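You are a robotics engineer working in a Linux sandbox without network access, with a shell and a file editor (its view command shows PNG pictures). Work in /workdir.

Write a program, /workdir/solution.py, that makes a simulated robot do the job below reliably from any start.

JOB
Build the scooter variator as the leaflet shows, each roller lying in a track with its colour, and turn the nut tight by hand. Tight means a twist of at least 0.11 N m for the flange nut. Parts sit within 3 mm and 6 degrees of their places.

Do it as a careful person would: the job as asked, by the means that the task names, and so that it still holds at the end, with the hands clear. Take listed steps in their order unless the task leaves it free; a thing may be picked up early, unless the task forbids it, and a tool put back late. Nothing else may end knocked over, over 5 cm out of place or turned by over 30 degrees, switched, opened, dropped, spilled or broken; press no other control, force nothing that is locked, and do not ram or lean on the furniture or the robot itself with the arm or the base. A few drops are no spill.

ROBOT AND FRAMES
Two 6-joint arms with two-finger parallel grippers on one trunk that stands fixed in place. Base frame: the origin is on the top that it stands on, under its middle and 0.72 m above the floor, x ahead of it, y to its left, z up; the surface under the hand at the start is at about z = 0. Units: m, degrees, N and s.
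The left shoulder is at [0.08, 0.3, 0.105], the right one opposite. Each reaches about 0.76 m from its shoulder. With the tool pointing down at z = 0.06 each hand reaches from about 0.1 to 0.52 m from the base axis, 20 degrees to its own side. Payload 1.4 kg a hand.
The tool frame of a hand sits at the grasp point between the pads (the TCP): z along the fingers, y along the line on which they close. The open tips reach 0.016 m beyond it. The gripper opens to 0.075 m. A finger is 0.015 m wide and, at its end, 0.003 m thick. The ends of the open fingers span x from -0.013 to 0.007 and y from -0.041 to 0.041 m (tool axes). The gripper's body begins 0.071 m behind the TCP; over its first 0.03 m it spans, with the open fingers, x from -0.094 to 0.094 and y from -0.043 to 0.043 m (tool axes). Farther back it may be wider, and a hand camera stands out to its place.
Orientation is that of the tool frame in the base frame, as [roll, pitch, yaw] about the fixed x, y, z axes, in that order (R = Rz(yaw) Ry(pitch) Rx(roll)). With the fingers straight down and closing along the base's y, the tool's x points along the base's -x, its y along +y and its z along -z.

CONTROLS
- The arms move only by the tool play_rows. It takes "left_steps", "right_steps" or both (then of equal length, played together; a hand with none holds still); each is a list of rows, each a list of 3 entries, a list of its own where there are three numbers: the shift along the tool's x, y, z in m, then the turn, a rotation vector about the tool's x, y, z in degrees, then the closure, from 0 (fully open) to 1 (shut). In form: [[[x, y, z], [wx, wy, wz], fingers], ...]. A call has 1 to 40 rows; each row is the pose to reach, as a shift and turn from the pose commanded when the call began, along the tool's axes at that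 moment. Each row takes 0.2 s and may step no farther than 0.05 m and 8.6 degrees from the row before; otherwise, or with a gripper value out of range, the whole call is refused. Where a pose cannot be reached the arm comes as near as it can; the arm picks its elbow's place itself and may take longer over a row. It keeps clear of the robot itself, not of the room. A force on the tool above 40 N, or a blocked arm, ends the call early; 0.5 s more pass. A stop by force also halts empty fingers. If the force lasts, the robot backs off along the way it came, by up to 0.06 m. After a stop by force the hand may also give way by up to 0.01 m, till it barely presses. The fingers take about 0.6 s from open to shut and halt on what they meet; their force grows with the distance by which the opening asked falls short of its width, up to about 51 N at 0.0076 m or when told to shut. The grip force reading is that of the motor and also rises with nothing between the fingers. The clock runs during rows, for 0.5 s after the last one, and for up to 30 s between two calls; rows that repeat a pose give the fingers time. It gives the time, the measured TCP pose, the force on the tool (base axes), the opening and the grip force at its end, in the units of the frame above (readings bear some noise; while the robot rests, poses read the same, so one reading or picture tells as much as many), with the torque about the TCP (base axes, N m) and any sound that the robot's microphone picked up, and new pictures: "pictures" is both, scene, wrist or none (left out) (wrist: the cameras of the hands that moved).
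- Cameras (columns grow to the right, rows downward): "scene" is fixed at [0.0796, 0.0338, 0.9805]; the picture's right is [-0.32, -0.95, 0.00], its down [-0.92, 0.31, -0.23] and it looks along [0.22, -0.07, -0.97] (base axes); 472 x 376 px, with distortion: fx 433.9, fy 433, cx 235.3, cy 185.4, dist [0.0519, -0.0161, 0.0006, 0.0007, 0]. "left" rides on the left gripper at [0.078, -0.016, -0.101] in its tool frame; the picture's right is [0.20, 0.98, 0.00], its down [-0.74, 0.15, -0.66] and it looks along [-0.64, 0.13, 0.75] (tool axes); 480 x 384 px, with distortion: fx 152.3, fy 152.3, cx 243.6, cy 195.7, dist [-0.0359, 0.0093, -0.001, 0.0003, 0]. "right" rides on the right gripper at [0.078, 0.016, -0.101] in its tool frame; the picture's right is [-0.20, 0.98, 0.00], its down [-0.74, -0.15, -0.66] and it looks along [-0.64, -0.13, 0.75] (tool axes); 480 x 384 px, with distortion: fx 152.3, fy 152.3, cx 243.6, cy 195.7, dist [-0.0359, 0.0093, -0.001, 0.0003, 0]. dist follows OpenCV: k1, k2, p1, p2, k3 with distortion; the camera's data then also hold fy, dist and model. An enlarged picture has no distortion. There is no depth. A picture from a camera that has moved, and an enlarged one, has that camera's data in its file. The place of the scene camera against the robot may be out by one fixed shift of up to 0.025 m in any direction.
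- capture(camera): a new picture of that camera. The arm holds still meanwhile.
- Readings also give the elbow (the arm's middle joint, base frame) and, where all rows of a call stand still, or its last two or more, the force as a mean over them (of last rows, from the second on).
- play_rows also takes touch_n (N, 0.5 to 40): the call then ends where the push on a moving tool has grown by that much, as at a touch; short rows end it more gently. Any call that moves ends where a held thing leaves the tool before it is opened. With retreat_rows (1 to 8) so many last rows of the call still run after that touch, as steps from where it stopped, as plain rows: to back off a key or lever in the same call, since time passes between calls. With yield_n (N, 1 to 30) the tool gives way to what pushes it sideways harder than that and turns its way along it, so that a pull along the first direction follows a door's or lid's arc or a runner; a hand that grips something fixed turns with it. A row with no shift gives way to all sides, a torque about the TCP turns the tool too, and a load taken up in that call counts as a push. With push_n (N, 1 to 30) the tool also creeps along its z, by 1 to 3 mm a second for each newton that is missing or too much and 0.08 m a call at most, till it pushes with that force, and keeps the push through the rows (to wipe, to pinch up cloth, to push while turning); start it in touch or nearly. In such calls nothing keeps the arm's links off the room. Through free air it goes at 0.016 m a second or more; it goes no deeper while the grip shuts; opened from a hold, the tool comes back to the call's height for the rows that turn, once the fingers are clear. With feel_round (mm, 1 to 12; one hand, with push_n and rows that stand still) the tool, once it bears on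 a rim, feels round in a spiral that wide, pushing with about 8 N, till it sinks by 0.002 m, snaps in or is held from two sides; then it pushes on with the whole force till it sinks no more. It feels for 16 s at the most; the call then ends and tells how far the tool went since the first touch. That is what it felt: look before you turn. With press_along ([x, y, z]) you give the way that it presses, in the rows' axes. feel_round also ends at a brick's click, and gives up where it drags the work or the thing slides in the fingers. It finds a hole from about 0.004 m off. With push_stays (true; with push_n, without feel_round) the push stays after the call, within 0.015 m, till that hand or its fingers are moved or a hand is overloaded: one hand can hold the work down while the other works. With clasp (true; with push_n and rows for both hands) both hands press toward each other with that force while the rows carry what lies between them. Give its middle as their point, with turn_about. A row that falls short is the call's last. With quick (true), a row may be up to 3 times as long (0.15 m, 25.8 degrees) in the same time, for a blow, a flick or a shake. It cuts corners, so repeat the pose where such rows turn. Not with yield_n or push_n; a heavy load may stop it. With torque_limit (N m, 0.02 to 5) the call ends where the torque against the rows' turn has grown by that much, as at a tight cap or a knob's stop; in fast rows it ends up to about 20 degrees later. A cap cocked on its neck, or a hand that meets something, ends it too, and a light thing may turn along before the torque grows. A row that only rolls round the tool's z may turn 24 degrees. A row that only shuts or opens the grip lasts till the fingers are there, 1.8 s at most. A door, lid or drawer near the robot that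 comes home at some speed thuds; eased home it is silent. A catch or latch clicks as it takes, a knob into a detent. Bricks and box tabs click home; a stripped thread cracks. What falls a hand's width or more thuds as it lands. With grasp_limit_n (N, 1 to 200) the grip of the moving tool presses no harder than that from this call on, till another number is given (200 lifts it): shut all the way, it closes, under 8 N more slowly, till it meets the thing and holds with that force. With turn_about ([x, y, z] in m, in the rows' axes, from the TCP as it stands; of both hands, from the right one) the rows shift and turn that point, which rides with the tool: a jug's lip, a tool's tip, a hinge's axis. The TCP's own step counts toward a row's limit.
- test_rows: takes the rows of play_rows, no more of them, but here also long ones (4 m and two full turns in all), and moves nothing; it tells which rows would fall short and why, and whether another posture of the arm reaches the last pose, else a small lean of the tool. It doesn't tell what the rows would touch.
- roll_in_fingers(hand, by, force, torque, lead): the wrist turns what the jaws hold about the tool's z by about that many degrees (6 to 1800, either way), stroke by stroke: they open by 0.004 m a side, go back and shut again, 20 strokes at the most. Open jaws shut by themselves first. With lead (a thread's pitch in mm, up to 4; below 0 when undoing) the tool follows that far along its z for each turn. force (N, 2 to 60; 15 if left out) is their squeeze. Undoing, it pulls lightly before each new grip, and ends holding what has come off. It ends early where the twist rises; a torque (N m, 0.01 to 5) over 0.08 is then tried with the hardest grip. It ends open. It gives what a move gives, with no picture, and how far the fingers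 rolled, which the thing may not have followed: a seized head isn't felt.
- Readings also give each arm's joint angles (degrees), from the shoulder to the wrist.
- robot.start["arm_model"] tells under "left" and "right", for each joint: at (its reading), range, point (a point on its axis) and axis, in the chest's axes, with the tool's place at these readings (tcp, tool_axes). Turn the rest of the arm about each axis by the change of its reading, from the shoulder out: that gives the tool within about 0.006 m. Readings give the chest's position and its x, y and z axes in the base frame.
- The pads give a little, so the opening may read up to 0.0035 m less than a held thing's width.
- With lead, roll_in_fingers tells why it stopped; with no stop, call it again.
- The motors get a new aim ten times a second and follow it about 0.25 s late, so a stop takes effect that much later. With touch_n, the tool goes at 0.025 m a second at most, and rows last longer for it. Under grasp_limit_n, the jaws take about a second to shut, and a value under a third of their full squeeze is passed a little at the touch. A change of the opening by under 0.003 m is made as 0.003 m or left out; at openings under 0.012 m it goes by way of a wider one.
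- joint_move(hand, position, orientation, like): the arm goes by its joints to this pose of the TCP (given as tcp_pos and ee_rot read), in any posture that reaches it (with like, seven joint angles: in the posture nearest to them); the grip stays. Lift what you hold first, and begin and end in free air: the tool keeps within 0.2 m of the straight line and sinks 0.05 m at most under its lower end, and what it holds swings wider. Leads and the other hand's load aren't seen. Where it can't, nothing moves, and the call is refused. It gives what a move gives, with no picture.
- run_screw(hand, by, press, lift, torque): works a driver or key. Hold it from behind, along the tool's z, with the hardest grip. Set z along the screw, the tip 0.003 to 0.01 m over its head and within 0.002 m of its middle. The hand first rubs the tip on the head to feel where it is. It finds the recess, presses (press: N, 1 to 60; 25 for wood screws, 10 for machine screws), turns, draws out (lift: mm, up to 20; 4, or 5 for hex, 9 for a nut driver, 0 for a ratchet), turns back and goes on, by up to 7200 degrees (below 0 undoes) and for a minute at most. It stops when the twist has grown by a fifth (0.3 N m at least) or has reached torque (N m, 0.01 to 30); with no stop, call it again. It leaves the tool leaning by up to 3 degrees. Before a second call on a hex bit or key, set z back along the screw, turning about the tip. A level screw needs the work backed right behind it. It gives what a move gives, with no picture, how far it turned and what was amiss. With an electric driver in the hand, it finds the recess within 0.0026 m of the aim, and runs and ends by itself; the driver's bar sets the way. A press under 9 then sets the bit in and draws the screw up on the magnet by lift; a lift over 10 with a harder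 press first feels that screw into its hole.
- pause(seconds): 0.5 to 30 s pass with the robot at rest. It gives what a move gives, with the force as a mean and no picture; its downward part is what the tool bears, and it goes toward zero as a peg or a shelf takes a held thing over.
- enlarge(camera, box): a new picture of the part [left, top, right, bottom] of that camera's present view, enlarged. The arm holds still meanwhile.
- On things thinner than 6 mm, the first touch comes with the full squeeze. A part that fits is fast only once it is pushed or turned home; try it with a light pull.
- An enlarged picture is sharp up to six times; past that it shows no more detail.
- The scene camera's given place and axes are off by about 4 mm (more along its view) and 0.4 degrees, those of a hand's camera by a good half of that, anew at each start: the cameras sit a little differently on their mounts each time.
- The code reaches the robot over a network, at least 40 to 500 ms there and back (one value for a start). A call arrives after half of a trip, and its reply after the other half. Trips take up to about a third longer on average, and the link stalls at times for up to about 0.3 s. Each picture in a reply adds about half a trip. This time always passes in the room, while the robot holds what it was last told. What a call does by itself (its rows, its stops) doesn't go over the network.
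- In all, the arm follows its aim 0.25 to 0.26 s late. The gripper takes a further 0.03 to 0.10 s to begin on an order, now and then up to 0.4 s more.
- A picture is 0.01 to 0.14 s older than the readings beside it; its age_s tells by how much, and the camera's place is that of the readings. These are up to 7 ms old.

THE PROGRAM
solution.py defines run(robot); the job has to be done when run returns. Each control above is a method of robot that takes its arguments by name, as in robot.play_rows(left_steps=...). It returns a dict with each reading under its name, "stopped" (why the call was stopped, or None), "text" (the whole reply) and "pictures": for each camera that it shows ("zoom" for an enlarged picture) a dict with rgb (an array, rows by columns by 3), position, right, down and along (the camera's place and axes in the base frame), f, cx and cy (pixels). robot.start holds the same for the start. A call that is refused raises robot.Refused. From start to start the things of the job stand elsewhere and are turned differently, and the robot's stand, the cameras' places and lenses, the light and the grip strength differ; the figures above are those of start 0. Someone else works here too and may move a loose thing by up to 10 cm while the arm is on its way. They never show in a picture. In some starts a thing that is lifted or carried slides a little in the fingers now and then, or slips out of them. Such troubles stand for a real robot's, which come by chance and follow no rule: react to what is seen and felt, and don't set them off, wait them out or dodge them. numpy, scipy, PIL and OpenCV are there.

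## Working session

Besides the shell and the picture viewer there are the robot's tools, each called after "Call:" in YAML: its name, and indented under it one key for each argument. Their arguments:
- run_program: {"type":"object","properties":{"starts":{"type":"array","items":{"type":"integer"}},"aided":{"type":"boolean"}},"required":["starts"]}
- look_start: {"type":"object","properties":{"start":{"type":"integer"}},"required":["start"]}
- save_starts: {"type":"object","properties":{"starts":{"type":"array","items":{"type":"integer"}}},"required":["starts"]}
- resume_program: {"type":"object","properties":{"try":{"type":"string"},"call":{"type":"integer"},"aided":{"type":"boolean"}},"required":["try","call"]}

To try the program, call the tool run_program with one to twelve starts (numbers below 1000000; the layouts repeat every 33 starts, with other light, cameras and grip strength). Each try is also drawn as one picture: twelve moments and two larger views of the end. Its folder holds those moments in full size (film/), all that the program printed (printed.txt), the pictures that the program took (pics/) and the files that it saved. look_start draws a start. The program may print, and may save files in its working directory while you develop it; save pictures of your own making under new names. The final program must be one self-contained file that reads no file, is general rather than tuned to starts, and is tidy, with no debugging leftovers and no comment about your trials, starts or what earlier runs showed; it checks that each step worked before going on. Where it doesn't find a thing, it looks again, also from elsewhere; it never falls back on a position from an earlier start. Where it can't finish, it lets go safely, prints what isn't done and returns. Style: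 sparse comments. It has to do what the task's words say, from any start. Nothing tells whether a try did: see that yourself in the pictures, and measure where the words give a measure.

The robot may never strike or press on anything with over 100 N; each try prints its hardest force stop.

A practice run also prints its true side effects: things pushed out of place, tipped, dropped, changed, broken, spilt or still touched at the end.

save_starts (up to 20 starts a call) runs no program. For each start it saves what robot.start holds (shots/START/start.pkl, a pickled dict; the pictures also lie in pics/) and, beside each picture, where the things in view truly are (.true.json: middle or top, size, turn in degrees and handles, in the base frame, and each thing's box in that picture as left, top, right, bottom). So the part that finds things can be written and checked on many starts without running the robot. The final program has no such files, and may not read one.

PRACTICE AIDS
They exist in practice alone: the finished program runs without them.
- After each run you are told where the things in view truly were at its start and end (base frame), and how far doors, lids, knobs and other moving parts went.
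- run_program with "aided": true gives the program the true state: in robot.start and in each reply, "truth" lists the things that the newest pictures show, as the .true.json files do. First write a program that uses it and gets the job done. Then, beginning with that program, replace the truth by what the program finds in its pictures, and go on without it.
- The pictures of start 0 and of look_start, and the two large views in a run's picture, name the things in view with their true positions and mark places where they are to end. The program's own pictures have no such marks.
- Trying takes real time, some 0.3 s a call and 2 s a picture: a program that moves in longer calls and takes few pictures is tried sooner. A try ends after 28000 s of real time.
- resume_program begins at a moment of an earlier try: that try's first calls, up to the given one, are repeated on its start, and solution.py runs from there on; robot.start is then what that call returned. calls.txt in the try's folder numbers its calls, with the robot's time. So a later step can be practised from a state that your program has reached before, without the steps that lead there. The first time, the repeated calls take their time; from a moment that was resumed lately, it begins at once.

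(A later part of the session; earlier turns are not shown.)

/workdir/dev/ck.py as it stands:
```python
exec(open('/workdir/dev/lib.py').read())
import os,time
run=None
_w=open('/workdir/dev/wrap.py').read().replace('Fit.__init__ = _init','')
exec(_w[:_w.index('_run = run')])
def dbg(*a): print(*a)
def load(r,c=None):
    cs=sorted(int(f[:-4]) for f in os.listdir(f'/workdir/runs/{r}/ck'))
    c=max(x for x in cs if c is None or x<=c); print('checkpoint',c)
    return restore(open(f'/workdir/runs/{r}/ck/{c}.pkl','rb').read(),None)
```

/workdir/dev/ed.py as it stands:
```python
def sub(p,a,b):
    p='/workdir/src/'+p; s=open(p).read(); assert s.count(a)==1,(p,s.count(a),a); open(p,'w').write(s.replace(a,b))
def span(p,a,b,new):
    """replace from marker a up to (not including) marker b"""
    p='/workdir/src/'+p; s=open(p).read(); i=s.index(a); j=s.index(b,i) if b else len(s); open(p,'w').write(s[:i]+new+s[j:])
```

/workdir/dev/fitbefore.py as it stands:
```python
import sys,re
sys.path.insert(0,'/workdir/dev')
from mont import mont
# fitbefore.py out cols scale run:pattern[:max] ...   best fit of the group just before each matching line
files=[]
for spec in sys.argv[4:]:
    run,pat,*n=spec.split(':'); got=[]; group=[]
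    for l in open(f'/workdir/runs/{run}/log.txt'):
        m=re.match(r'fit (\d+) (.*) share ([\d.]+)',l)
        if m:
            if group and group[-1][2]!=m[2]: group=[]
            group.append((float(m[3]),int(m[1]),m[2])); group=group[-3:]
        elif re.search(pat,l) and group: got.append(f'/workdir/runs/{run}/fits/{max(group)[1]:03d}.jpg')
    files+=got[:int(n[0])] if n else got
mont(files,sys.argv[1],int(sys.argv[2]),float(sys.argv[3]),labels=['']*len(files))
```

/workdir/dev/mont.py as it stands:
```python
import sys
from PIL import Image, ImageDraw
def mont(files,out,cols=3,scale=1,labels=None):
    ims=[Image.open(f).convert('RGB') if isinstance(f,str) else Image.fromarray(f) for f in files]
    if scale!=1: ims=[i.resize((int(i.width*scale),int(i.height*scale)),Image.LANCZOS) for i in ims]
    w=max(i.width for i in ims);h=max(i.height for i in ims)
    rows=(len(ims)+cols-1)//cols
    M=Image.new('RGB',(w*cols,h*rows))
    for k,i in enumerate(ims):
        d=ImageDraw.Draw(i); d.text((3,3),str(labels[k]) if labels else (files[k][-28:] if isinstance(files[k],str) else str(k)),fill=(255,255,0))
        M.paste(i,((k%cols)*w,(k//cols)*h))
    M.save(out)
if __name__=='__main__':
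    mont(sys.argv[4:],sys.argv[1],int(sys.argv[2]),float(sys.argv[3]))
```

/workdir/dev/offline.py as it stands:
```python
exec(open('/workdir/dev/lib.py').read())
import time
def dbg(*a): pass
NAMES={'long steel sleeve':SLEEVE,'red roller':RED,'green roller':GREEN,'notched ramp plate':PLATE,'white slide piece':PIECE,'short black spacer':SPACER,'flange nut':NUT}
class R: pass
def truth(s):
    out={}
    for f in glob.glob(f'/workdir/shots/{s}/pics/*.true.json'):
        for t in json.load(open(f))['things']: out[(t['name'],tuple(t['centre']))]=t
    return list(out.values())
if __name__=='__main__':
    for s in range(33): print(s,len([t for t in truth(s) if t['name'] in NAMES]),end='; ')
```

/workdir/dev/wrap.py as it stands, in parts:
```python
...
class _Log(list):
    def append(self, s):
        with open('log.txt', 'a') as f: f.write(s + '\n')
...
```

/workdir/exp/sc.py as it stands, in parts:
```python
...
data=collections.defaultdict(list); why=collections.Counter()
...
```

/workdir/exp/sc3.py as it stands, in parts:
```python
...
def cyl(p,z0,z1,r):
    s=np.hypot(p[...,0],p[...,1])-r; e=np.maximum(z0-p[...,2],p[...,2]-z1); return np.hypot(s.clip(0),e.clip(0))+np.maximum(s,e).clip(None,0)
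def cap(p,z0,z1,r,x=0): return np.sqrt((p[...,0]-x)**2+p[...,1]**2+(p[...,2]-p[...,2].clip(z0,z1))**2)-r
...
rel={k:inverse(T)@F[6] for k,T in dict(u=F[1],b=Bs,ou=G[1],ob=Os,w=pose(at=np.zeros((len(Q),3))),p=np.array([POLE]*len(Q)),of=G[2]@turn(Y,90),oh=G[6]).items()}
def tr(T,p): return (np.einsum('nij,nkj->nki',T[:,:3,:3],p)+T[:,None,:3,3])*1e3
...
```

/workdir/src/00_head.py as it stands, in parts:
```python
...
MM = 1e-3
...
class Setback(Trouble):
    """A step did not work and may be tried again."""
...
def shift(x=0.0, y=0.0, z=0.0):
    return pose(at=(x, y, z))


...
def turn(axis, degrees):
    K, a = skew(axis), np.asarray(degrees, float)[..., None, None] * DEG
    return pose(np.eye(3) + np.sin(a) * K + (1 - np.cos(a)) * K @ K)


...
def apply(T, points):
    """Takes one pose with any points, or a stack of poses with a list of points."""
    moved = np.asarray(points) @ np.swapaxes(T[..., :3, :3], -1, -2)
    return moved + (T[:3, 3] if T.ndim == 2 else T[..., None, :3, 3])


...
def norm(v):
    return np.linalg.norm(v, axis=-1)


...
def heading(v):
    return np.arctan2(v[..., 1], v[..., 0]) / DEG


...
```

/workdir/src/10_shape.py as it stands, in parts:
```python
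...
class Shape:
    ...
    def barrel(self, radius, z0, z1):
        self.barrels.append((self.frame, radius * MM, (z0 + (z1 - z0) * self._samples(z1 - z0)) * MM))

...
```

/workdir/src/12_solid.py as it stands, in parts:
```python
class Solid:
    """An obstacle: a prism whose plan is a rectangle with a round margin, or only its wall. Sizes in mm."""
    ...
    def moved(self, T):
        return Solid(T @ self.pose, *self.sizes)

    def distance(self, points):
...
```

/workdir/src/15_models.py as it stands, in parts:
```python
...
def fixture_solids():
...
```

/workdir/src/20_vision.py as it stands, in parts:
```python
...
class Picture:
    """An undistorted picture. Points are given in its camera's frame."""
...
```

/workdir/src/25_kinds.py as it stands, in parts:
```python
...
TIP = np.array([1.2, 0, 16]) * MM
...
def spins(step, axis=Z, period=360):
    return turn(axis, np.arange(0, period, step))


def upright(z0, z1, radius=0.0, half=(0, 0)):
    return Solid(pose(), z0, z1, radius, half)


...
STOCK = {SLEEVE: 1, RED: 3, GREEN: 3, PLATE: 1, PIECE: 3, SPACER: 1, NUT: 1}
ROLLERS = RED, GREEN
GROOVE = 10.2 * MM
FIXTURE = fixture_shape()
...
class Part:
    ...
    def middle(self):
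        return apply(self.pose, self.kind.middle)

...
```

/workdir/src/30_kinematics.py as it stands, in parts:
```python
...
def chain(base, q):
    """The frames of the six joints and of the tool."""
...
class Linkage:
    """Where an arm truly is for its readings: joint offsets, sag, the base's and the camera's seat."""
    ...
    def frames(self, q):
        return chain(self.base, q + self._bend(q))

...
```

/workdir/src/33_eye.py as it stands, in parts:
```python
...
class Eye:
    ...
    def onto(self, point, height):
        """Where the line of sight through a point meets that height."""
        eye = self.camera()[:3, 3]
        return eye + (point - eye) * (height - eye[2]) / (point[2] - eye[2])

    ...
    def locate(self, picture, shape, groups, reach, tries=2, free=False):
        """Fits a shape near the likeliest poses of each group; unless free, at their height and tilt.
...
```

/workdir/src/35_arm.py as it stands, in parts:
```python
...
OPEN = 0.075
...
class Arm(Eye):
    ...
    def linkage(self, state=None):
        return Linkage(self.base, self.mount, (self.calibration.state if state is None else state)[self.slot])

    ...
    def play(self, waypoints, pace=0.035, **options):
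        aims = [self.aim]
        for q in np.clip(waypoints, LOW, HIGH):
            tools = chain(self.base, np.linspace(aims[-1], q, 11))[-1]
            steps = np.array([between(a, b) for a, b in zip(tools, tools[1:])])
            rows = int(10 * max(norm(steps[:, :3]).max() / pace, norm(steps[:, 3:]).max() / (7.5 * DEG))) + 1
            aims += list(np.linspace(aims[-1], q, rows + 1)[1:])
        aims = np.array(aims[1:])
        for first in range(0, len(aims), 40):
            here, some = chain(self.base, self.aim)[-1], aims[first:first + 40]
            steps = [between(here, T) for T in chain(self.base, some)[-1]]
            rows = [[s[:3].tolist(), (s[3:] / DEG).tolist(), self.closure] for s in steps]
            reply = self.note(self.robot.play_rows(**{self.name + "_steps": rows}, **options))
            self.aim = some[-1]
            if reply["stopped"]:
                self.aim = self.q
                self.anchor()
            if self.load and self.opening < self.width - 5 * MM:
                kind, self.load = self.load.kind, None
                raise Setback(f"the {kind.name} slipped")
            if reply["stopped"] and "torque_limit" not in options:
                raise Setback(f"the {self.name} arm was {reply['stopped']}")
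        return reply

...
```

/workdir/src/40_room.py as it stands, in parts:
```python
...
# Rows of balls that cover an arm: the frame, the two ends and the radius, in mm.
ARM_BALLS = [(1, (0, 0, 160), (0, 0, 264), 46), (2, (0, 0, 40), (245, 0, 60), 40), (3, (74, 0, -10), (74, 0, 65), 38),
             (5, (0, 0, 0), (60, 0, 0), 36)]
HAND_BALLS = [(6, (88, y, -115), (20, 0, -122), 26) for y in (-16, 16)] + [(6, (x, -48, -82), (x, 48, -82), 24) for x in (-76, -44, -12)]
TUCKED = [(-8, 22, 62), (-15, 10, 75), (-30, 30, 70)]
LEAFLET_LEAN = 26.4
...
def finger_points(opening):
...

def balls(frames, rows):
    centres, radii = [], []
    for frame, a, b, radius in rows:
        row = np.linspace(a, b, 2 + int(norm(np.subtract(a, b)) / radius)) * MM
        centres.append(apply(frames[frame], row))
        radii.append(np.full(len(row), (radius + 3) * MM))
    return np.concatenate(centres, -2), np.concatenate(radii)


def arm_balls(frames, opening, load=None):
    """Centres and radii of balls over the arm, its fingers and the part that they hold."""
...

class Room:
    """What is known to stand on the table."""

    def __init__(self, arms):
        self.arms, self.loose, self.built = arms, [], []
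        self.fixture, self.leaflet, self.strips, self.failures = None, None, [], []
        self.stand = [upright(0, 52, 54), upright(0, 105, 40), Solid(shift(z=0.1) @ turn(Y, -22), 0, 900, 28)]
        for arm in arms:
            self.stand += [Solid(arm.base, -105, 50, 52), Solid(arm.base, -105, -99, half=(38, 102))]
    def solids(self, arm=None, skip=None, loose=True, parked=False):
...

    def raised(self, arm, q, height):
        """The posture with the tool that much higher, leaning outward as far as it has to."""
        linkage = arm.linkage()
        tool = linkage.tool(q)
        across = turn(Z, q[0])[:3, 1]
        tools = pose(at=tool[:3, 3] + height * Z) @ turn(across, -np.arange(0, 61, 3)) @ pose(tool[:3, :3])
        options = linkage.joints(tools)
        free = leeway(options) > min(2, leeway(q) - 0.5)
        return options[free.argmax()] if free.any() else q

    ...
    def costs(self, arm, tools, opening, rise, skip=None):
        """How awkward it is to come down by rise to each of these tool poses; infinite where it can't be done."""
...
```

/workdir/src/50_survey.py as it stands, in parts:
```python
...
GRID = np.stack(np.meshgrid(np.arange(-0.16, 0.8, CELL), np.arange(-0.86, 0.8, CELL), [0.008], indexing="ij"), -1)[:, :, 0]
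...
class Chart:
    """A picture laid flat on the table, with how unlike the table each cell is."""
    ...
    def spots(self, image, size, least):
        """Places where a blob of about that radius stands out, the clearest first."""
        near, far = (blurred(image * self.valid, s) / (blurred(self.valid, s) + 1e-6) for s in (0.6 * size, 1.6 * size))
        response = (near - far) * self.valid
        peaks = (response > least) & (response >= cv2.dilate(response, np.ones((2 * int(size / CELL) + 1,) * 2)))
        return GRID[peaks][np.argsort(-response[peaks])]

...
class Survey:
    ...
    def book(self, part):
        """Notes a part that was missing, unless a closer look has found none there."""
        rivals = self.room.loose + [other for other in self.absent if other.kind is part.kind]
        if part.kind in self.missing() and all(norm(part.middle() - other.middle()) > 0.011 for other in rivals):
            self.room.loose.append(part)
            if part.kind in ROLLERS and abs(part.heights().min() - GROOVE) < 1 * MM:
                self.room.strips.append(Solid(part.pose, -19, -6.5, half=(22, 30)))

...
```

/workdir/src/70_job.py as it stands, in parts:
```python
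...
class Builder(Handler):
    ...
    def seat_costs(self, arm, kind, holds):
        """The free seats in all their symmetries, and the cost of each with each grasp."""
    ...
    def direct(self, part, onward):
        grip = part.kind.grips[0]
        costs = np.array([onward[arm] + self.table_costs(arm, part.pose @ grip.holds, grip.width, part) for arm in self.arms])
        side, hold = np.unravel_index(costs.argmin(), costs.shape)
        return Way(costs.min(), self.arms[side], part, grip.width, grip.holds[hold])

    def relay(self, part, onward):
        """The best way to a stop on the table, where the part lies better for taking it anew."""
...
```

```bash
cd /workdir; export OMP_NUM_THREADS=1; cat > exp/sc4.py <<'E'
__name__='x'
exec(open('/workdir/exp/sc3.py').read().split("P0=dict")[0])
def box(p,hx,hy,z0,z1,r,cx=0):
    d=np.stack([np.abs(p[...,0]-cx)-hx,np.abs(p[...,1])-hy,np.maximum(z0-p[...,2],p[...,2]-z1)],-1)
    return norm(d.clip(0))+d.max(-1).clip(None,0)-r
H=np.array([(x,y,-82,24) for x in(-70,-42,-14) for y in(-19,19)]+[(-44,0,z,33) for z in(-110,-140,-170)]+[(84,16,-117,15),(60,12,-120,10),(36,8,-122,10),(12,4,-122,10)]
   +[(1,y,13,5) for y in(-17,17)]+[(x,y,-40,9) for x,y in((0,26),(0,-26),(-50,18),(-50,-18))]+[(x,y,-12,6) for x,y in((1,19),(1,-19),(-25,17),(-25,-17))],float)
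c=H[None,:,:3]*MM*np.c_[side*0+1,side,side*0+1][:,None]; r=H[:,3]
L={k:tr(T,c) for k,T in rel.items()}
P0=dict(ru=48,u0=0,hx=25,hy=25,zb=-50,rb=30,cx=0,px=38,py=100,pr=15,rs=50,rou=55,rp=42,rf=55,zf=105,rf2=68,zf2=60)
def gaps(x,detail=False):
    p=dict(zip(P0,x)); g={}
    g['u']=cap(L['u'],p['u0'],264,p['ru']); g['ou']=cap(L['ou'],p['u0'],264,p['rou'])
    for k in 'b','ob':
        g[k]=box(L[k],p['hx'],p['hy'],-200,p['zb'],p['rb'],p['cx']); g[k+'p']=box(L[k],p['px'],p['py'],-200,-99,p['pr']); g[k+'s']=norm(L[k]-[0,0,-10])-p['rs']
    g['p']=cap(L['p'],0,900,p['rp']); g['f']=cyl(L['w'],0,p['zf'],p['rf']); g['f2']=cyl(L['w'],0,p['zf2'],p['rf2'])
    A=np.array([v-r for v in g.values()])
    if detail: return A.min((0,2)),np.array(list(g))[A.min(2).argmin(0)],A.min(0).argmin(1)
    return A.min((0,2))
x0=np.array(list(P0.values()),float)
def res(x):
    g=gaps(x); return np.r_[np.where(edge,g,np.minimum(g,0)),(x-x0)/15]
best=None; rng=np.random.default_rng(0)
for it in range(10):
    s=least_squares(res,x0 if it==0 else best.x+rng.normal(0,8,len(x0)),loss='cauchy',f_scale=3,x_scale=5,max_nfev=20)
    if best is None or s.cost<best.cost: best=s
x=best.x; print(best.cost,{k:int(v) for k,v in zip(P0,x)})
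g,o,b=gaps(x,True)
for t in sorted(set(tags)):
    m=(tags==t)&edge; print(t,np.percentile(g[m],[0,2,10,25,50,75,90,98,100]).round(1),[(str(k),v) for k,v in collections.Counter(o[m]).most_common()])
for k in sorted(set(b[edge])): m=edge&(b==k); print(H[k],m.sum(),np.percentile(g[m],[10,50,90]).round())
E
time python exp/sc4.py
```

```text
2827.5846095036477 {'ru': 45, 'u0': -3, 'hx': 24, 'hy': 87, 'zb': -51, 'rb': 22, 'cx': -9, 'px': 97, 'py': 95, 'pr': -1, 'rs': 37, 'rou': 53, 'rp': 22, 'rf': 30, 'zf': 99, 'rf2': 51, 'zf2': 50}
cross [-17.   -7.7  -3.4  -1.6   0.3   3.1   5.9   9.4  12. ] [('ob', 87), ('ou', 20), ('obp', 15), ('f', 3), ('p', 1), ('obs', 1), ('f2', 1)]
cross2 [-11.4  -5.5  -3.5  -1.3   1.1   6.8  17.   34.9  44.6] [('ob', 44), ('ou', 9), ('obp', 4), ('p', 2)]
own [-14.5  -8.8  -5.7  -3.2  -0.1   2.7   5.4   7.8  13.2] [('u', 317), ('b', 82), ('bp', 37), ('f', 1)]
trunk [-11.5  -8.   -3.6  -1.9   0.    2.1   6.4  21.1  29.1] [('f2', 73), ('p', 28), ('f', 26), ('b', 3), ('u', 1)]
[-70. -19. -82.  24.] 40 [-6. -0. 17.]
[-70.  19. -82.  24.] 62 [-3.  3. 10.]
[-42. -19. -82.  24.] 16 [-4.  0.  5.]
[-42.  19. -82.  24.] 7 [-2.  1.  7.]
[-14. -19. -82.  24.] 52 [-3.  2.  7.]
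[-14.  19. -82.  24.] 38 [-5.  0.  6.]
[ -44.    0. -140.   33.] 5 [-5. -4.  0.]
[ -44.    0. -170.   33.] 4 [-5. -2.  5.]
[  84.   16. -117.   15.] 192 [-7. -2.  4.]
[  60.   12. -120.   10.] 1 [9. 9. 9.]
[  36.    8. -122.   10.] 1 [-4. -4. -4.]
[  1. -17.  13.   5.] 50 [-5. -1.  2.]
[ 1. 17. 13.  5.] 96 [-3. -0.  3.]
[  0.  26. -40.   9.] 43 [-3.  1.  4.]
[  0. -26. -40.   9.] 28 [-2.  1.  6.]
[-50.  18. -40.   9.] 15 [-4.  2.  7.]
[-50. -18. -40.   9.] 15 [-0.  7. 27.]
[  1.  19. -12.   6.] 31 [-4. -0.  4.]
[  1. -19. -12.   6.] 5 [-2.  1.  2.]
[-25.  17. -12.   6.] 32 [-3.  0.  6.]
[-25. -17. -12.   6.] 22 [-2.  0.  7.]
real	0m22.237s
user	0m21.987s
sys	0m0.126s
```

```bash
cd /workdir; export OMP_NUM_THREADS=1; cp -r src old/src_027; cat dev/ed.py; cat > exp/ed1.py <<'E'
exec(open('/workdir/dev/ed.py').read())
f='/workdir/src/40_room.py'
span(f,'HAND_BALLS = ','TUCKED','')
sub(f,'''             (5, (0, 0, 0), (60, 0, 0), 36)]
''','''             (5, (0, 0, 0), (56, 0, 0), 34)]
''')
span(f,'def balls(','class Room:','''def arm_balls(arm, frames, opening, load=None):
    """Centres and radii of balls over the arm, its fingers and the part that they hold."""
    wide, camera = max(19, opening / MM / 2), (84, -16 * arm.outward, -117)
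    hand = [(6, (x, -wide, -82), (x, wide, -82), 24) for x in (-70, -42, -14)] + [(6, camera, (12, 0, -122), 15)]
    centres, radii = [], []
    for frame, a, b, radius in ARM_BALLS + hand:
        row = np.linspace(a, b, 2 + int(norm(np.subtract(a, b)) / radius)) * MM
        centres.append(apply(frames[frame], row))
        radii.append(np.full(len(row), (radius + 3) * MM))
    fingers = finger_points(opening)
    held = apply(load.pose, load.kind.shape.points[::4]) if load else np.zeros((0, 3))
    centres.append(apply(frames[6], np.vstack([fingers, held])))
    return np.concatenate(centres, -2), np.r_[np.concatenate(radii), 0.05 * (TIP[2] - fingers[:, 2]), np.zeros(len(held))]


def least_gaps(solids, centres, radii):
    """For each set of balls, the least distance to the solids. The small balls all lie near the last one."""
    gaps, bulky = np.full(len(centres), np.inf), radii > 0.01
    for solid in solids:
        gaps = np.minimum(gaps, (solid.distance(centres[:, bulky]) - radii[bulky]).min(1))
        near = solid.distance(centres[:, -1]) < 0.15
        if near.any():
            gaps[near] = np.minimum(gaps[near], (solid.distance(centres[near]) - radii).min(1))
    return gaps


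''')
E
grep -n "solids(\|\.gaps(\|arm_balls\|own_gaps\|\.stand\|arm_solids" src/*.py
```

```text
def sub(p,a,b):
    p='/workdir/src/'+p; s=open(p).read(); assert s.count(a)==1,(p,s.count(a),a); open(p,'w').write(s.replace(a,b))
def span(p,a,b,new):
    """replace from marker a up to (not including) marker b"""
    p='/workdir/src/'+p; s=open(p).read(); i=s.index(a); j=s.index(b,i) if b else len(s); open(p,'w').write(s[:i]+new+s[j:])
src/15_models.py:51:def fixture_solids():
src/25_kinds.py:53:        self.lies = [self.standing(spins(10, Z, period or 1) @ tilt) for tilt, period in lies]
src/25_kinds.py:110:    def solids(self):
src/40_room.py:39:def arm_balls(frames, opening, load=None):
src/40_room.py:48:def own_gaps(frames):
src/40_room.py:56:def arm_solids(arm, parked):
src/40_room.py:68:        self.stand = [upright(0, 52, 54), upright(0, 105, 40), Solid(shift(z=0.1) @ turn(Y, -22), 0, 900, 28)]
src/40_room.py:70:            self.stand += [Solid(arm.base, -105, 50, 52), Solid(arm.base, -105, -99, half=(38, 102))]
src/40_room.py:72:    def solids(self, arm=None, skip=None, loose=True, parked=False):
src/40_room.py:73:        solids = self.stand + [s for other in self.arms if other is not arm for s in arm_solids(other, parked)]
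src/40_room.py:75:            solids += self.strips + [s for part in self.loose if part is not skip for s in part.solids()]
src/40_room.py:79:            inside = fixture_solids() + [s for part in self.built if part is not skip for s in part.solids()]
src/40_room.py:86:        centres, radii = arm_balls(frames, opening, load)
src/40_room.py:87:        gaps = np.minimum((centres[..., 2] - radii).min(1), own_gaps(frames))
src/40_room.py:90:        for solid in self.solids(arm, skip, parked=parked):
src/40_room.py:122:            gaps = self.gaps(arm, q, opening, load, skip)
src/40_room.py:153:            gaps = np.min([self.gaps(arm, level[free], opening, skip=skip, parked=True) for level in q], 0) / MM
src/50_survey.py:79:        solids = self.room.solids(eye, loose=False)
src/50_survey.py:168:                known = [s for part in self.room.loose for s in part.solids()] + self.room.strips * (len(kinds) > 1)
src/50_survey.py:226:        return q[self.room.gaps(arm, q, OPEN, parked=True) > 0.03] if len(q) else q
src/60_handle.py:130:        gaps = np.min([solid.distance(spots) for solid in self.room.solids(skip=part, parked=True)], 0)
src/60_handle.py:143:                places = flat(pose(at=spots)[:, None] @ spins(30) @ kind.standing(turned[i, j]))
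```

```bash
cd /workdir; export OMP_NUM_THREADS=1; cat > exp/ed1.py <<'E'
exec(open('/workdir/dev/ed.py').read())
f='40_room.py'
span(f,'ARM_BALLS = ','TUCKED','''ARM_BALLS = [(1, (0, 0, 160), (0, 0, 264), 49), (2, (0, 0, 40), (245, 0, 60), 43), (3, (74, 0, -10), (74, 0, 65), 41)]
''')
sub(f,'(radius + 3) * MM','radius * MM')
span(f,'def arm_balls(','    def raised(','''def hand_balls(arm, frames, opening, load):
    """Centres and radii of balls over the hand, its fingers and the part that they hold."""
    wide = max(19, opening / MM / 2)
    rows = [(6, (x, -wide, -82), (x, wide, -82), 26) for x in (-70, -42, -14)]
    rows += [(5, (0, 0, 0), (56, 0, 0), 36), (6, (84, -16 * arm.outward, -117), (12, 0, -122), 17)]
    centres, radii = balls(frames, rows)
    fingers = finger_points(opening)
    held = apply(load.pose, load.kind.shape.points[::4]) if load else np.zeros((0, 3))
    centres = np.concatenate([centres, apply(frames[6], np.vstack([fingers, held]))], -2)
    return centres, np.r_[radii, 0.05 * (TIP[2] - fingers[:, 2]), np.zeros(len(held))]


def least_gaps(solids, frames, centres, radii):
    """The least distance between the solids and the arm, given the balls over its hand."""
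    links, sizes = balls(frames, ARM_BALLS)
    gaps, hand = np.full(len(centres), np.inf), apply(frames[6], [[-0.02, 0, -0.07]])[:, 0]
    for solid in solids:
        gaps = np.minimum(gaps, (solid.distance(links) - sizes).min(1))
        near = solid.distance(hand) < 0.18
        if near.any():
            gaps[near] = np.minimum(gaps[near], (solid.distance(centres[near]) - radii).min(1))
    return gaps


class Room:
    """What is known to stand on the table, and the robot itself, as large as its controller takes it."""

    def __init__(self, arms):
        self.arms, self.loose, self.built = arms, [], []
        self.fixture, self.leaflet, self.strips, self.failures = None, None, [], []
        self.stand = [upright(0, 50, 50), upright(0, 100, 30), Solid(shift(z=0.1) @ turn(Y, -22), 0, 900, 21)]
        for arm in arms:
            self.stand += [Solid(arm.base @ shift(-0.009), -105, -36, 21, half=(24, 87)), Solid(arm.base, -105, 25, 35)]

    def robot(self, but=None, parked=False):
        solids = list(self.stand)
        for arm in self.arms:
            if arm is not but:
                frames = chain(arm.base, arm.rest if parked else arm.q)
                solids += [Solid(frames[1], -30, 320, 52), Solid(frames[2] @ shift(0, 0, 0.045) @ turn(Y, 90), -50, 290, 55),
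                           Solid(frames[6], -240, 20, 70, half=(45, 0))]
        return solids

    def things(self, skip=None, loose=True):
        solids = self.strips + [s for part in self.loose if part is not skip for s in part.solids()] if loose else []
        if self.leaflet is not None:
            solids += [Solid(self.leaflet @ turn(Y, LEAFLET_LEAN) @ shift(0.05), -5, 302, half=(54, 216))]
        if self.fixture is not None:
            inside = fixture_solids() + [s for part in self.built if part is not skip for s in part.solids()]
            solids += [s.moved(self.fixture) for s in inside]
        return solids

    def gaps(self, arm, q, opening, load=None, skip=None, parked=False):
        """For each row of joint angles, how far the arm is from the things and how far from the robot itself."""
        frames = arm.linkage().frames(q)
        centres, radii = hand_balls(arm, frames, opening, load)
        things = np.minimum((centres[..., 2] - radii).min(1), least_gaps(self.things(skip), frames, centres, radii))
        frames = chain(arm.base, q)
        centres, radii = hand_balls(arm, frames, opening, load)
        out, axis = centres - frames[1][:, None, :3, 3], frames[1][:, None, :3, 2]
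        upper_arm = (norm(out - (out * axis).sum(-1, keepdims=True).clip(0, 0.264) * axis) - radii).min(1) - 0.043
        return np.array([things, np.minimum(upper_arm, least_gaps(self.robot(arm, parked), frames, centres, radii))])

''')
sub(f,'gaps = self.gaps(arm, q, opening, load, skip)','gaps = self.gaps(arm, q, opening, load, skip).min(0)')
sub(f,'''            gaps = np.min([self.gaps(arm, level[free], opening, skip=skip, parked=True) for level in q], 0) / MM
            costs[free] = np.where(gaps > 0.2, 4 / room[free] + 2 / (gaps.clip(0) + 0.5), np.inf)
''','''            things, own = np.min([self.gaps(arm, level[free], opening, skip=skip, parked=True) for level in q], 0) / MM
            crowding = 4 / room[free] + 2 / (things.clip(0) + 0.5) + (12 - own).clip(0) / 4
            costs[free] = np.where((things > 0.2) & (own > -5), crowding, np.inf)
''')
sub('50_survey.py','solids = self.room.solids(eye, loose=False)','solids = self.room.robot(eye) + self.room.things(loose=False)')
sub('50_survey.py','self.room.gaps(arm, q, OPEN, parked=True) > 0.03','self.room.gaps(arm, q, OPEN, parked=True).min(0) > 0.035')
sub('60_handle.py','self.room.solids(skip=part, parked=True)','self.room.robot(parked=True) + self.room.things(skip=part)')
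E
python exp/ed1.py; cat > exp/sc5.py <<'E'
__name__='x'
exec(open('/workdir/exp/sc.py').read())
exec(open('/workdir/dev/ck.py').read())
B=load('022_start15',686); R=Room(B.arms); A={a.name:a for a in B.arms}
for tag in data:
    good,bad=[],[]
    for name,q,oq,k in data[tag]:
        if k<1: continue
        for a in B.arms: a.q=oq
        th,g=R.gaps(A[name],q,.03)*1e3
        if th[min(k,len(q)-1)]<-5: continue
        good.append(g[:k].min())
        if k<len(q): bad.append(g[k])
    print(tag,'good',np.percentile(good,[0,2,10,25,50]).round(),len(good),'bad',np.percentile(bad,[10,25,50,75,90,98,100]).round(),len(bad))
E
python exp/sc5.py
```

```text
checkpoint 686
own good [-13.  -7.  -4.  -0.   3.] 461 bad [-8. -5. -2.  1.  4.  6.  9.] 437
trunk good [-12.  -9.  -3.  -0.   2.] 150 bad [-7. -4. -2. -0.  2.  8. 13.] 131
cross good [-20. -16.  -7.  -1.   2.] 140 bad [-11.  -6.  -3.  -0.   3.   5.   6.] 94
cross2 good [-27. -22. -18. -11.  -2.] 62 bad [-23. -20.  -6.  -3.   1.   5.   6.] 53
```

```bash
cd /workdir; export OMP_NUM_THREADS=1; cat > exp/ed1.py <<'E'
exec(open('/workdir/dev/ed.py').read())
f='35_arm.py'
sub(f,'''            self.aim = some[-1]
            if reply["stopped"]:
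''','''            self.aim, refused = some[-1], "out of reach" in reply["text"]
            if reply["stopped"] or refused:
''')
sub(f,'''            if reply["stopped"] and "torque_limit" not in options:
''','''            if refused:
                dbg('REFUSED', reply['text'][:200], self.q.round())
                raise Setback(f"the {self.name} arm can't get there")
            if reply["stopped"] and "torque_limit" not in options:
''')
E
python exp/ed1.py; cat > exp/lay.py <<'E'
__name__='x'
exec(open('/workdir/dev/offline.py').read())
out={}
for s in range(33):
    r=R(); r.start=pickle.load(open(f'/workdir/shots/{s}/start.pkl','rb'))
    S=Builder(r); pic=Picture(r.start['pictures']['scene']); S.scene.zoom=lambda *a:pic
    ch=Chart(pic,S.scene.camera())
    for a in S.arms: a.q=a.rest
    best=None
    for spot in [S.scene.onto(p,.025) for p in ch.spots(ch.odd,.07,.2) if .1<p[0]<.6][:8]:
        f=S.scene.locate(pic,FIXTURE,[shift(*spot[:2])@spins(10,Z,120)],.04,tries=3)
        if f and (best is None or f.merit>best.merit): best=f
    out[s]=best.place; print(s,best.place[:2,3],heading(best.place[:3,0]).round(),round(best.share,2),best.count,flush=True)
pickle.dump(out,open('/workdir/exp/fixtures.pkl','wb'))
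E
time python exp/lay.py
```

```text
0 [0.311 0.004] -0.0 0.74 1305
1 [0.302 0.071] 0.0 0.69 1202
2 [ 0.55  -0.443] 5.0 0.38 657
3 [ 0.309 -0.01 ] -0.0 0.7 1244
4 [0.283 0.074] 0.0 0.7 1233
5 [0.293 0.12 ] -0.0 0.72 1270
6 [ 0.289 -0.01 ] -0.0 0.74 1283
7 [0.306 0.021] -0.0 0.69 1233
8 [0.305 0.057] -0.0 0.72 1243
9 [0.29  0.013] 0.0 0.67 1187
10 [ 0.269 -0.201] -0.0 0.65 990
11 [ 0.32  -0.111] -0.0 0.72 1274
12 [0.313 0.004] 1.0 0.69 1226
13 [0.25  0.096] 0.0 0.7 1248
14 [0.298 0.224] -0.0 0.73 1272
15 [ 0.219 -0.006] 0.0 0.74 1280
16 [0.313 0.092] 0.0 0.67 1197
17 [ 0.291 -0.016] 0.0 0.73 1297
18 [0.315 0.006] -0.0 0.72 1281
19 [0.291 0.103] 1.0 0.55 735
20 [0.299 0.007] -0.0 0.67 1132
21 [0.288 0.065] -0.0 0.6 886
22 [ 0.192 -0.02 ] 0.0 0.59 894
23 [ 0.284 -0.088] -0.0 0.69 1235
24 [0.224 0.099] 0.0 0.72 1275
25 [ 0.324 -0.004] -0.0 0.69 1235
26 [ 0.29  -0.016] 0.0 0.71 1253
27 [0.286 0.086] 0.0 0.73 1304
28 [ 0.292 -0.108] 0.0 0.72 1277
29 [0.261 0.134] 0.0 0.65 920
30 [0.24  0.064] -0.0 0.77 1331
31 [0.308 0.005] 0.0 0.72 1283
32 [0.301 0.112] -0.0 0.7 1217
real	3m20.004s
user	3m21.398s
sys	0m1.132s
```

```bash
cd /workdir; export OMP_NUM_THREADS=1; cat > exp/reach.py <<'E'
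__name__='x'
exec(open('/workdir/dev/offline.py').read())
FX=pickle.load(open('/workdir/exp/fixtures.pkl','rb')); FX[2]=shift(.31,.05)
def world(s,seed):
    r=R(); r.start=pickle.load(open(f'/workdir/shots/{s}/start.pkl','rb'))
    S=Builder(r); rng=np.random.default_rng(seed*100+s)
    for a in S.arms:
        a.q=a.aim=a.rest
        if seed: S.calibration.state[a.slot]=rng.normal(0,1,24)*Linkage.DOUBT*np.r_[[.7]*6,[.3]*6,[.3]*12]
    S.first_fixture=S.room.fixture=shift(*FX[s][:2,3]); S.dots=np.array([1,-1]*3)
    S.bare=(GRID[...,0]>-.05)&(GRID[...,0]<.6)&(abs(GRID[...,1])<.5)
    for t in truth(s):
        if t['name'] in NAMES:
            k=NAMES[t['name']]; p=Part(k,shift(*t['centre'][:2],GROOVE*(k in ROLLERS))@turn(Z,t['yaw'])@k.lies[0][0]); S.book(p)
        if t['name']=='leaflet': S.room.leaflet=shift(*t['centre'][:2])@turn(Z,t['yaw']+90)@shift(-.066)
    return S
if len(sys.argv)>1:
  for s in eval(sys.argv[1]):
    for seed in eval(sys.argv[2]):
        S=world(s,seed); out=[]; t0=time.time()
        for k in STOCK:
            onward={a:S.seat_costs(a,k,k.grips[0].holds)[1].min(0) for a in S.arms}
            for p in sorted([p for p in S.room.loose if p.kind is k],key=lambda p:S.direct(p,onward).cost):
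                w=S.direct(p,onward)
                if w.cost>7:
                    v=S.relay(p,onward); out.append('%s(%.0f,%.0f) %.1f/%.1f'%(k.name,*p.middle()[:2]*1e3,w.cost,v.cost))
                S.room.loose.remove(p)
        if out: print(s,seed,'; '.join(out),'[%.0fs]'%(time.time()-t0),flush=True)
E
(python exp/reach.py "range(0,33,2)" "[0,1,2]" > /tmp/r0.txt 2>&1 &  python exp/reach.py "range(1,33,2)" "[0,1,2]" > /tmp/r1.txt 2>&1; wait); sort -n /tmp/r0.txt /tmp/r1.txt
```

```text
1 2 red roller(161,315) 8.1/9.3 [3s]
2 0 red roller(278,-21) inf/inf; green roller(369,-12) inf/inf [3s]
2 1 red roller(278,-21) inf/inf; green roller(369,-12) inf/inf [2s]
2 2 red roller(278,-21) inf/inf; green roller(369,-12) inf/inf [3s]
4 0 slide piece(200,146) inf/inf [3s]
4 1 slide piece(200,146) inf/inf [3s]
4 2 slide piece(200,146) inf/inf [2s]
5 0 slide piece(239,-294) inf/2.6 [4s]
5 1 slide piece(239,-294) inf/2.6 [4s]
5 2 slide piece(239,-294) inf/3.5 [4s]
15 2 nut(114,-233) 8.6/10.4 [4s]
19 0 slide piece(574,-96) inf/inf [2s]
19 1 slide piece(574,-96) inf/inf [2s]
19 2 slide piece(574,-96) inf/inf [2s]
21 0 slide piece(205,28) inf/inf [3s]
21 1 slide piece(205,28) inf/inf [2s]
21 2 slide piece(205,28) inf/inf [2s]
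25 0 slide piece(386,32) inf/inf [2s]
25 1 slide piece(386,32) inf/inf [2s]
25 2 slide piece(386,32) inf/inf [2s]
27 0 slide piece(136,-249) 7.5/6.0 [3s]
27 2 slide piece(136,-249) inf/inf [2s]
30 0 slide piece(154,120) inf/inf [3s]
30 1 slide piece(154,120) inf/inf [3s]
30 2 slide piece(154,120) inf/inf [3s]
```

```bash
cd /workdir; export OMP_NUM_THREADS=1; python exp/st.py 022; grep -c . /dev/null; for r in runs/022_*; do echo $r $(grep -c SLID $r/log.txt) slid, $(grep -c BLOCKED $r/log.txt) blocked, $(grep -c RELAY $r/log.txt) relay, $(grep -c SETBACK $r/log.txt) setb, $(grep -c '^stroke 0' $r/log.txt) strokes $(tail -1 $r/calls.txt); done; grep -h SLID runs/022_*/log.txt; cat exp/st.py
```

```text
('astray', 'nut') 24 [0.1  0.1  0.45 1.65 1.8 ]
('astray', 'piece') 87 [0.1 0.1 0.3 2.1 3.5]
('astray', 'plate') 28 [0.   0.04 0.1  1.32 2.1 ]
('astray', 'roller') 179 [0.   0.1  0.5  1.92 8.1 ]
('astray', 'sleeve') 34 [0.   0.1  0.8  1.67 2.2 ]
('astray', 'spacer') 27 [0.   0.03 0.1  1.39 1.9 ]
('depth', 'nut') 24 [-1.17 -1.07  0.03  0.75  0.91]
('depth', 'piece') 87 [-0.67 -0.43  0.15  0.96  1.49]
('depth', 'plate') 28 [-0.71 -0.11  0.02  1.17  1.81]
('depth', 'roller') 179 [-1.58 -0.8   0.33  2.36  8.97]
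('depth', 'sleeve') 34 [-0.13  0.07  0.76  1.19  1.28]
('depth', 'spacer') 27 [-0.27 -0.22  0.13  0.62  0.73]
('entered', 'nut') 5 [-0.3  -0.24  0.2   0.38  0.4 ]
('entered', 'piece') 18 [-1.8  -1.63 -0.1   0.31  0.4 ]
('entered', 'plate') 6 [-0.6  -0.52  0.05  0.38  0.4 ]
('entered', 'roller') 44 [-1.4  -0.88  0.2   1.09  1.4 ]
('entered', 'sleeve') 8 [-1.   -0.96 -0.6   0.3   0.3 ]
('entered', 'spacer') 6 [-1.9  -1.85 -0.8  -0.45 -0.4 ]
('load', 'nut') 24 [0.86 0.87 0.91 0.97 0.97]
('load', 'piece') 87 [0.76 0.81 0.89 0.95 1.  ]
('load', 'plate') 28 [0.7  0.72 0.85 0.88 0.9 ]
('load', 'roller') 179 [0.6  0.67 0.78 0.86 1.  ]
('load', 'sleeve') 34 [0.74 0.75 0.84 0.92 0.94]
('load', 'spacer') 27 [0.9  0.92 0.96 0.99 0.99]
('lowered', 'nut') 5 [2.9  2.98 3.5  3.68 3.7 ]
('lowered', 'piece') 18 [0.3  0.3  0.8  1.73 1.9 ]
('lowered', 'plate') 6 [0.   0.42 1.85 2.08 2.1 ]
('lowered', 'roller') 44 [-1.4  -0.88  0.15  0.4   0.5 ]
('lowered', 'sleeve') 8 [-1.4  -1.19 -0.5   0.33  0.4 ]
('lowered', 'spacer') 6 [1.8  1.9  2.45 3.1  3.2 ]
('seated', 'nut') 105 [0.81 0.85 0.9  0.96 0.97]
('seated', 'piece') 18 [0.8  0.83 0.89 0.94 0.97]
('seated', 'plate') 6 [0.73 0.76 0.88 0.9  0.9 ]
('seated', 'roller') 44 [0.56 0.62 0.77 0.83 0.87]
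('seated', 'sleeve') 8 [0.68 0.73 0.86 0.9  0.91]
('seated', 'spacer') 6 [0.73 0.74 0.78 0.85 0.85]
('table', 'nut') 31 [0.67 0.74 0.79 0.9  0.91]
('table', 'piece') 40 [0.81 0.83 0.89 0.93 0.99]
('table', 'plate') 12 [0.77 0.79 0.88 0.9  0.9 ]
('table', 'roller') 90 [0.72 0.76 0.81 0.85 0.86]
('table', 'sleeve') 16 [0.77 0.78 0.84 0.88 0.88]
('table', 'spacer') 12 [0.91 0.91 0.94 0.95 0.95]
0
runs/022_start10 3 slid, 0 blocked, 0 relay, 11 setb, 0 strokes 424 415.5 s capture
runs/022_start12 4 slid, 0 blocked, 0 relay, 1 setb, 18 strokes 888 1094.7 s play_rows
runs/022_start14 0 slid, 0 blocked, 0 relay, 0 setb, 18 strokes 910 1463.7 s play_rows
runs/022_start15 1 slid, 0 blocked, 0 relay, 11 setb, 0 strokes 782 893.3 s capture
runs/022_start16 0 slid, 0 blocked, 0 relay, 11 setb, 0 strokes 236 259.4 s capture
runs/022_start17 0 slid, 0 blocked, 1 relay, 0 setb, 18 strokes 890 1422.4 s play_rows
runs/022_start18 4 slid, 0 blocked, 0 relay, 1 setb, 18 strokes 853 1202.5 s play_rows
runs/022_start7 0 slid, 0 blocked, 1 relay, 1 setb, 18 strokes 899 1203.8 s play_rows
SLID green roller [-0.94 -0.18  1.42  0.03 -0.03 -0.  ]
SLID green roller [-1.48 -0.03  2.15  0.02 -0.04 -0.02]
SLID green roller [-1.18 -0.16  1.11  0.   -0.17 -0.01]
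SLID red roller [-0.75  0.13  1.36 -0.01 -0.08  0.01]
SLID red roller [-1.25 -0.05  1.22 -0.01 -0.22 -0.  ]
SLID green roller [-0.86  0.16  1.34 -0.01  0.04  0.01]
SLID green roller [-0.96  0.11  1.58  0.01  0.03 -0.01]
SLID red roller [-1.37  0.12  1.29  0.01 -0.46 -0.01]
SLID green roller [-4.05  0.    6.91 -0.01  2.24  0.01]
SLID green roller [-1.04 -0.    1.4  -0.01  0.28  0.01]
SLID green roller [-4.05 -0.    6.99 -0.01  1.89  0.02]
SLID green roller [-1.18 -0.    1.72 -0.02  0.26  0.03]
import sys,glob,re,collections,numpy as np
D=collections.defaultdict(list)
for f in sorted(sum([glob.glob(f'runs/{r}_start*/log.txt') for r in sys.argv[1:]],[])):
    for l in open(f):
        m=re.match(r'(entered|lowered|seated|table|load) ((?:red |green |ramp |slide )?\w+) (-?[\d.]+)',l)
        if m: D[m[1],m[2].split()[-1]].append(float(m[3]))
        m=re.match(r'load ((?:red |green |ramp |slide )?\w+) .*depth (-?[\d.]+) astray (-?[\d.]+)',l)
        if m: D['depth',m[1].split()[-1]].append(float(m[2])); D['astray',m[1].split()[-1]].append(float(m[3]))
for k in sorted(D): print(k,len(D[k]),np.percentile(D[k],[0,5,50,95,100]).round(2))
```

```bash
cd /workdir; grep -B7 -A3 'SLID green roller .-4' runs/022_start12/log.txt | cut -c1-170 | head -30; python dev/fitbefore.py view/z.png 4 0.8 "022_start12:^SLID" "022_start18:^SLID"
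```

```text
(no output)
```

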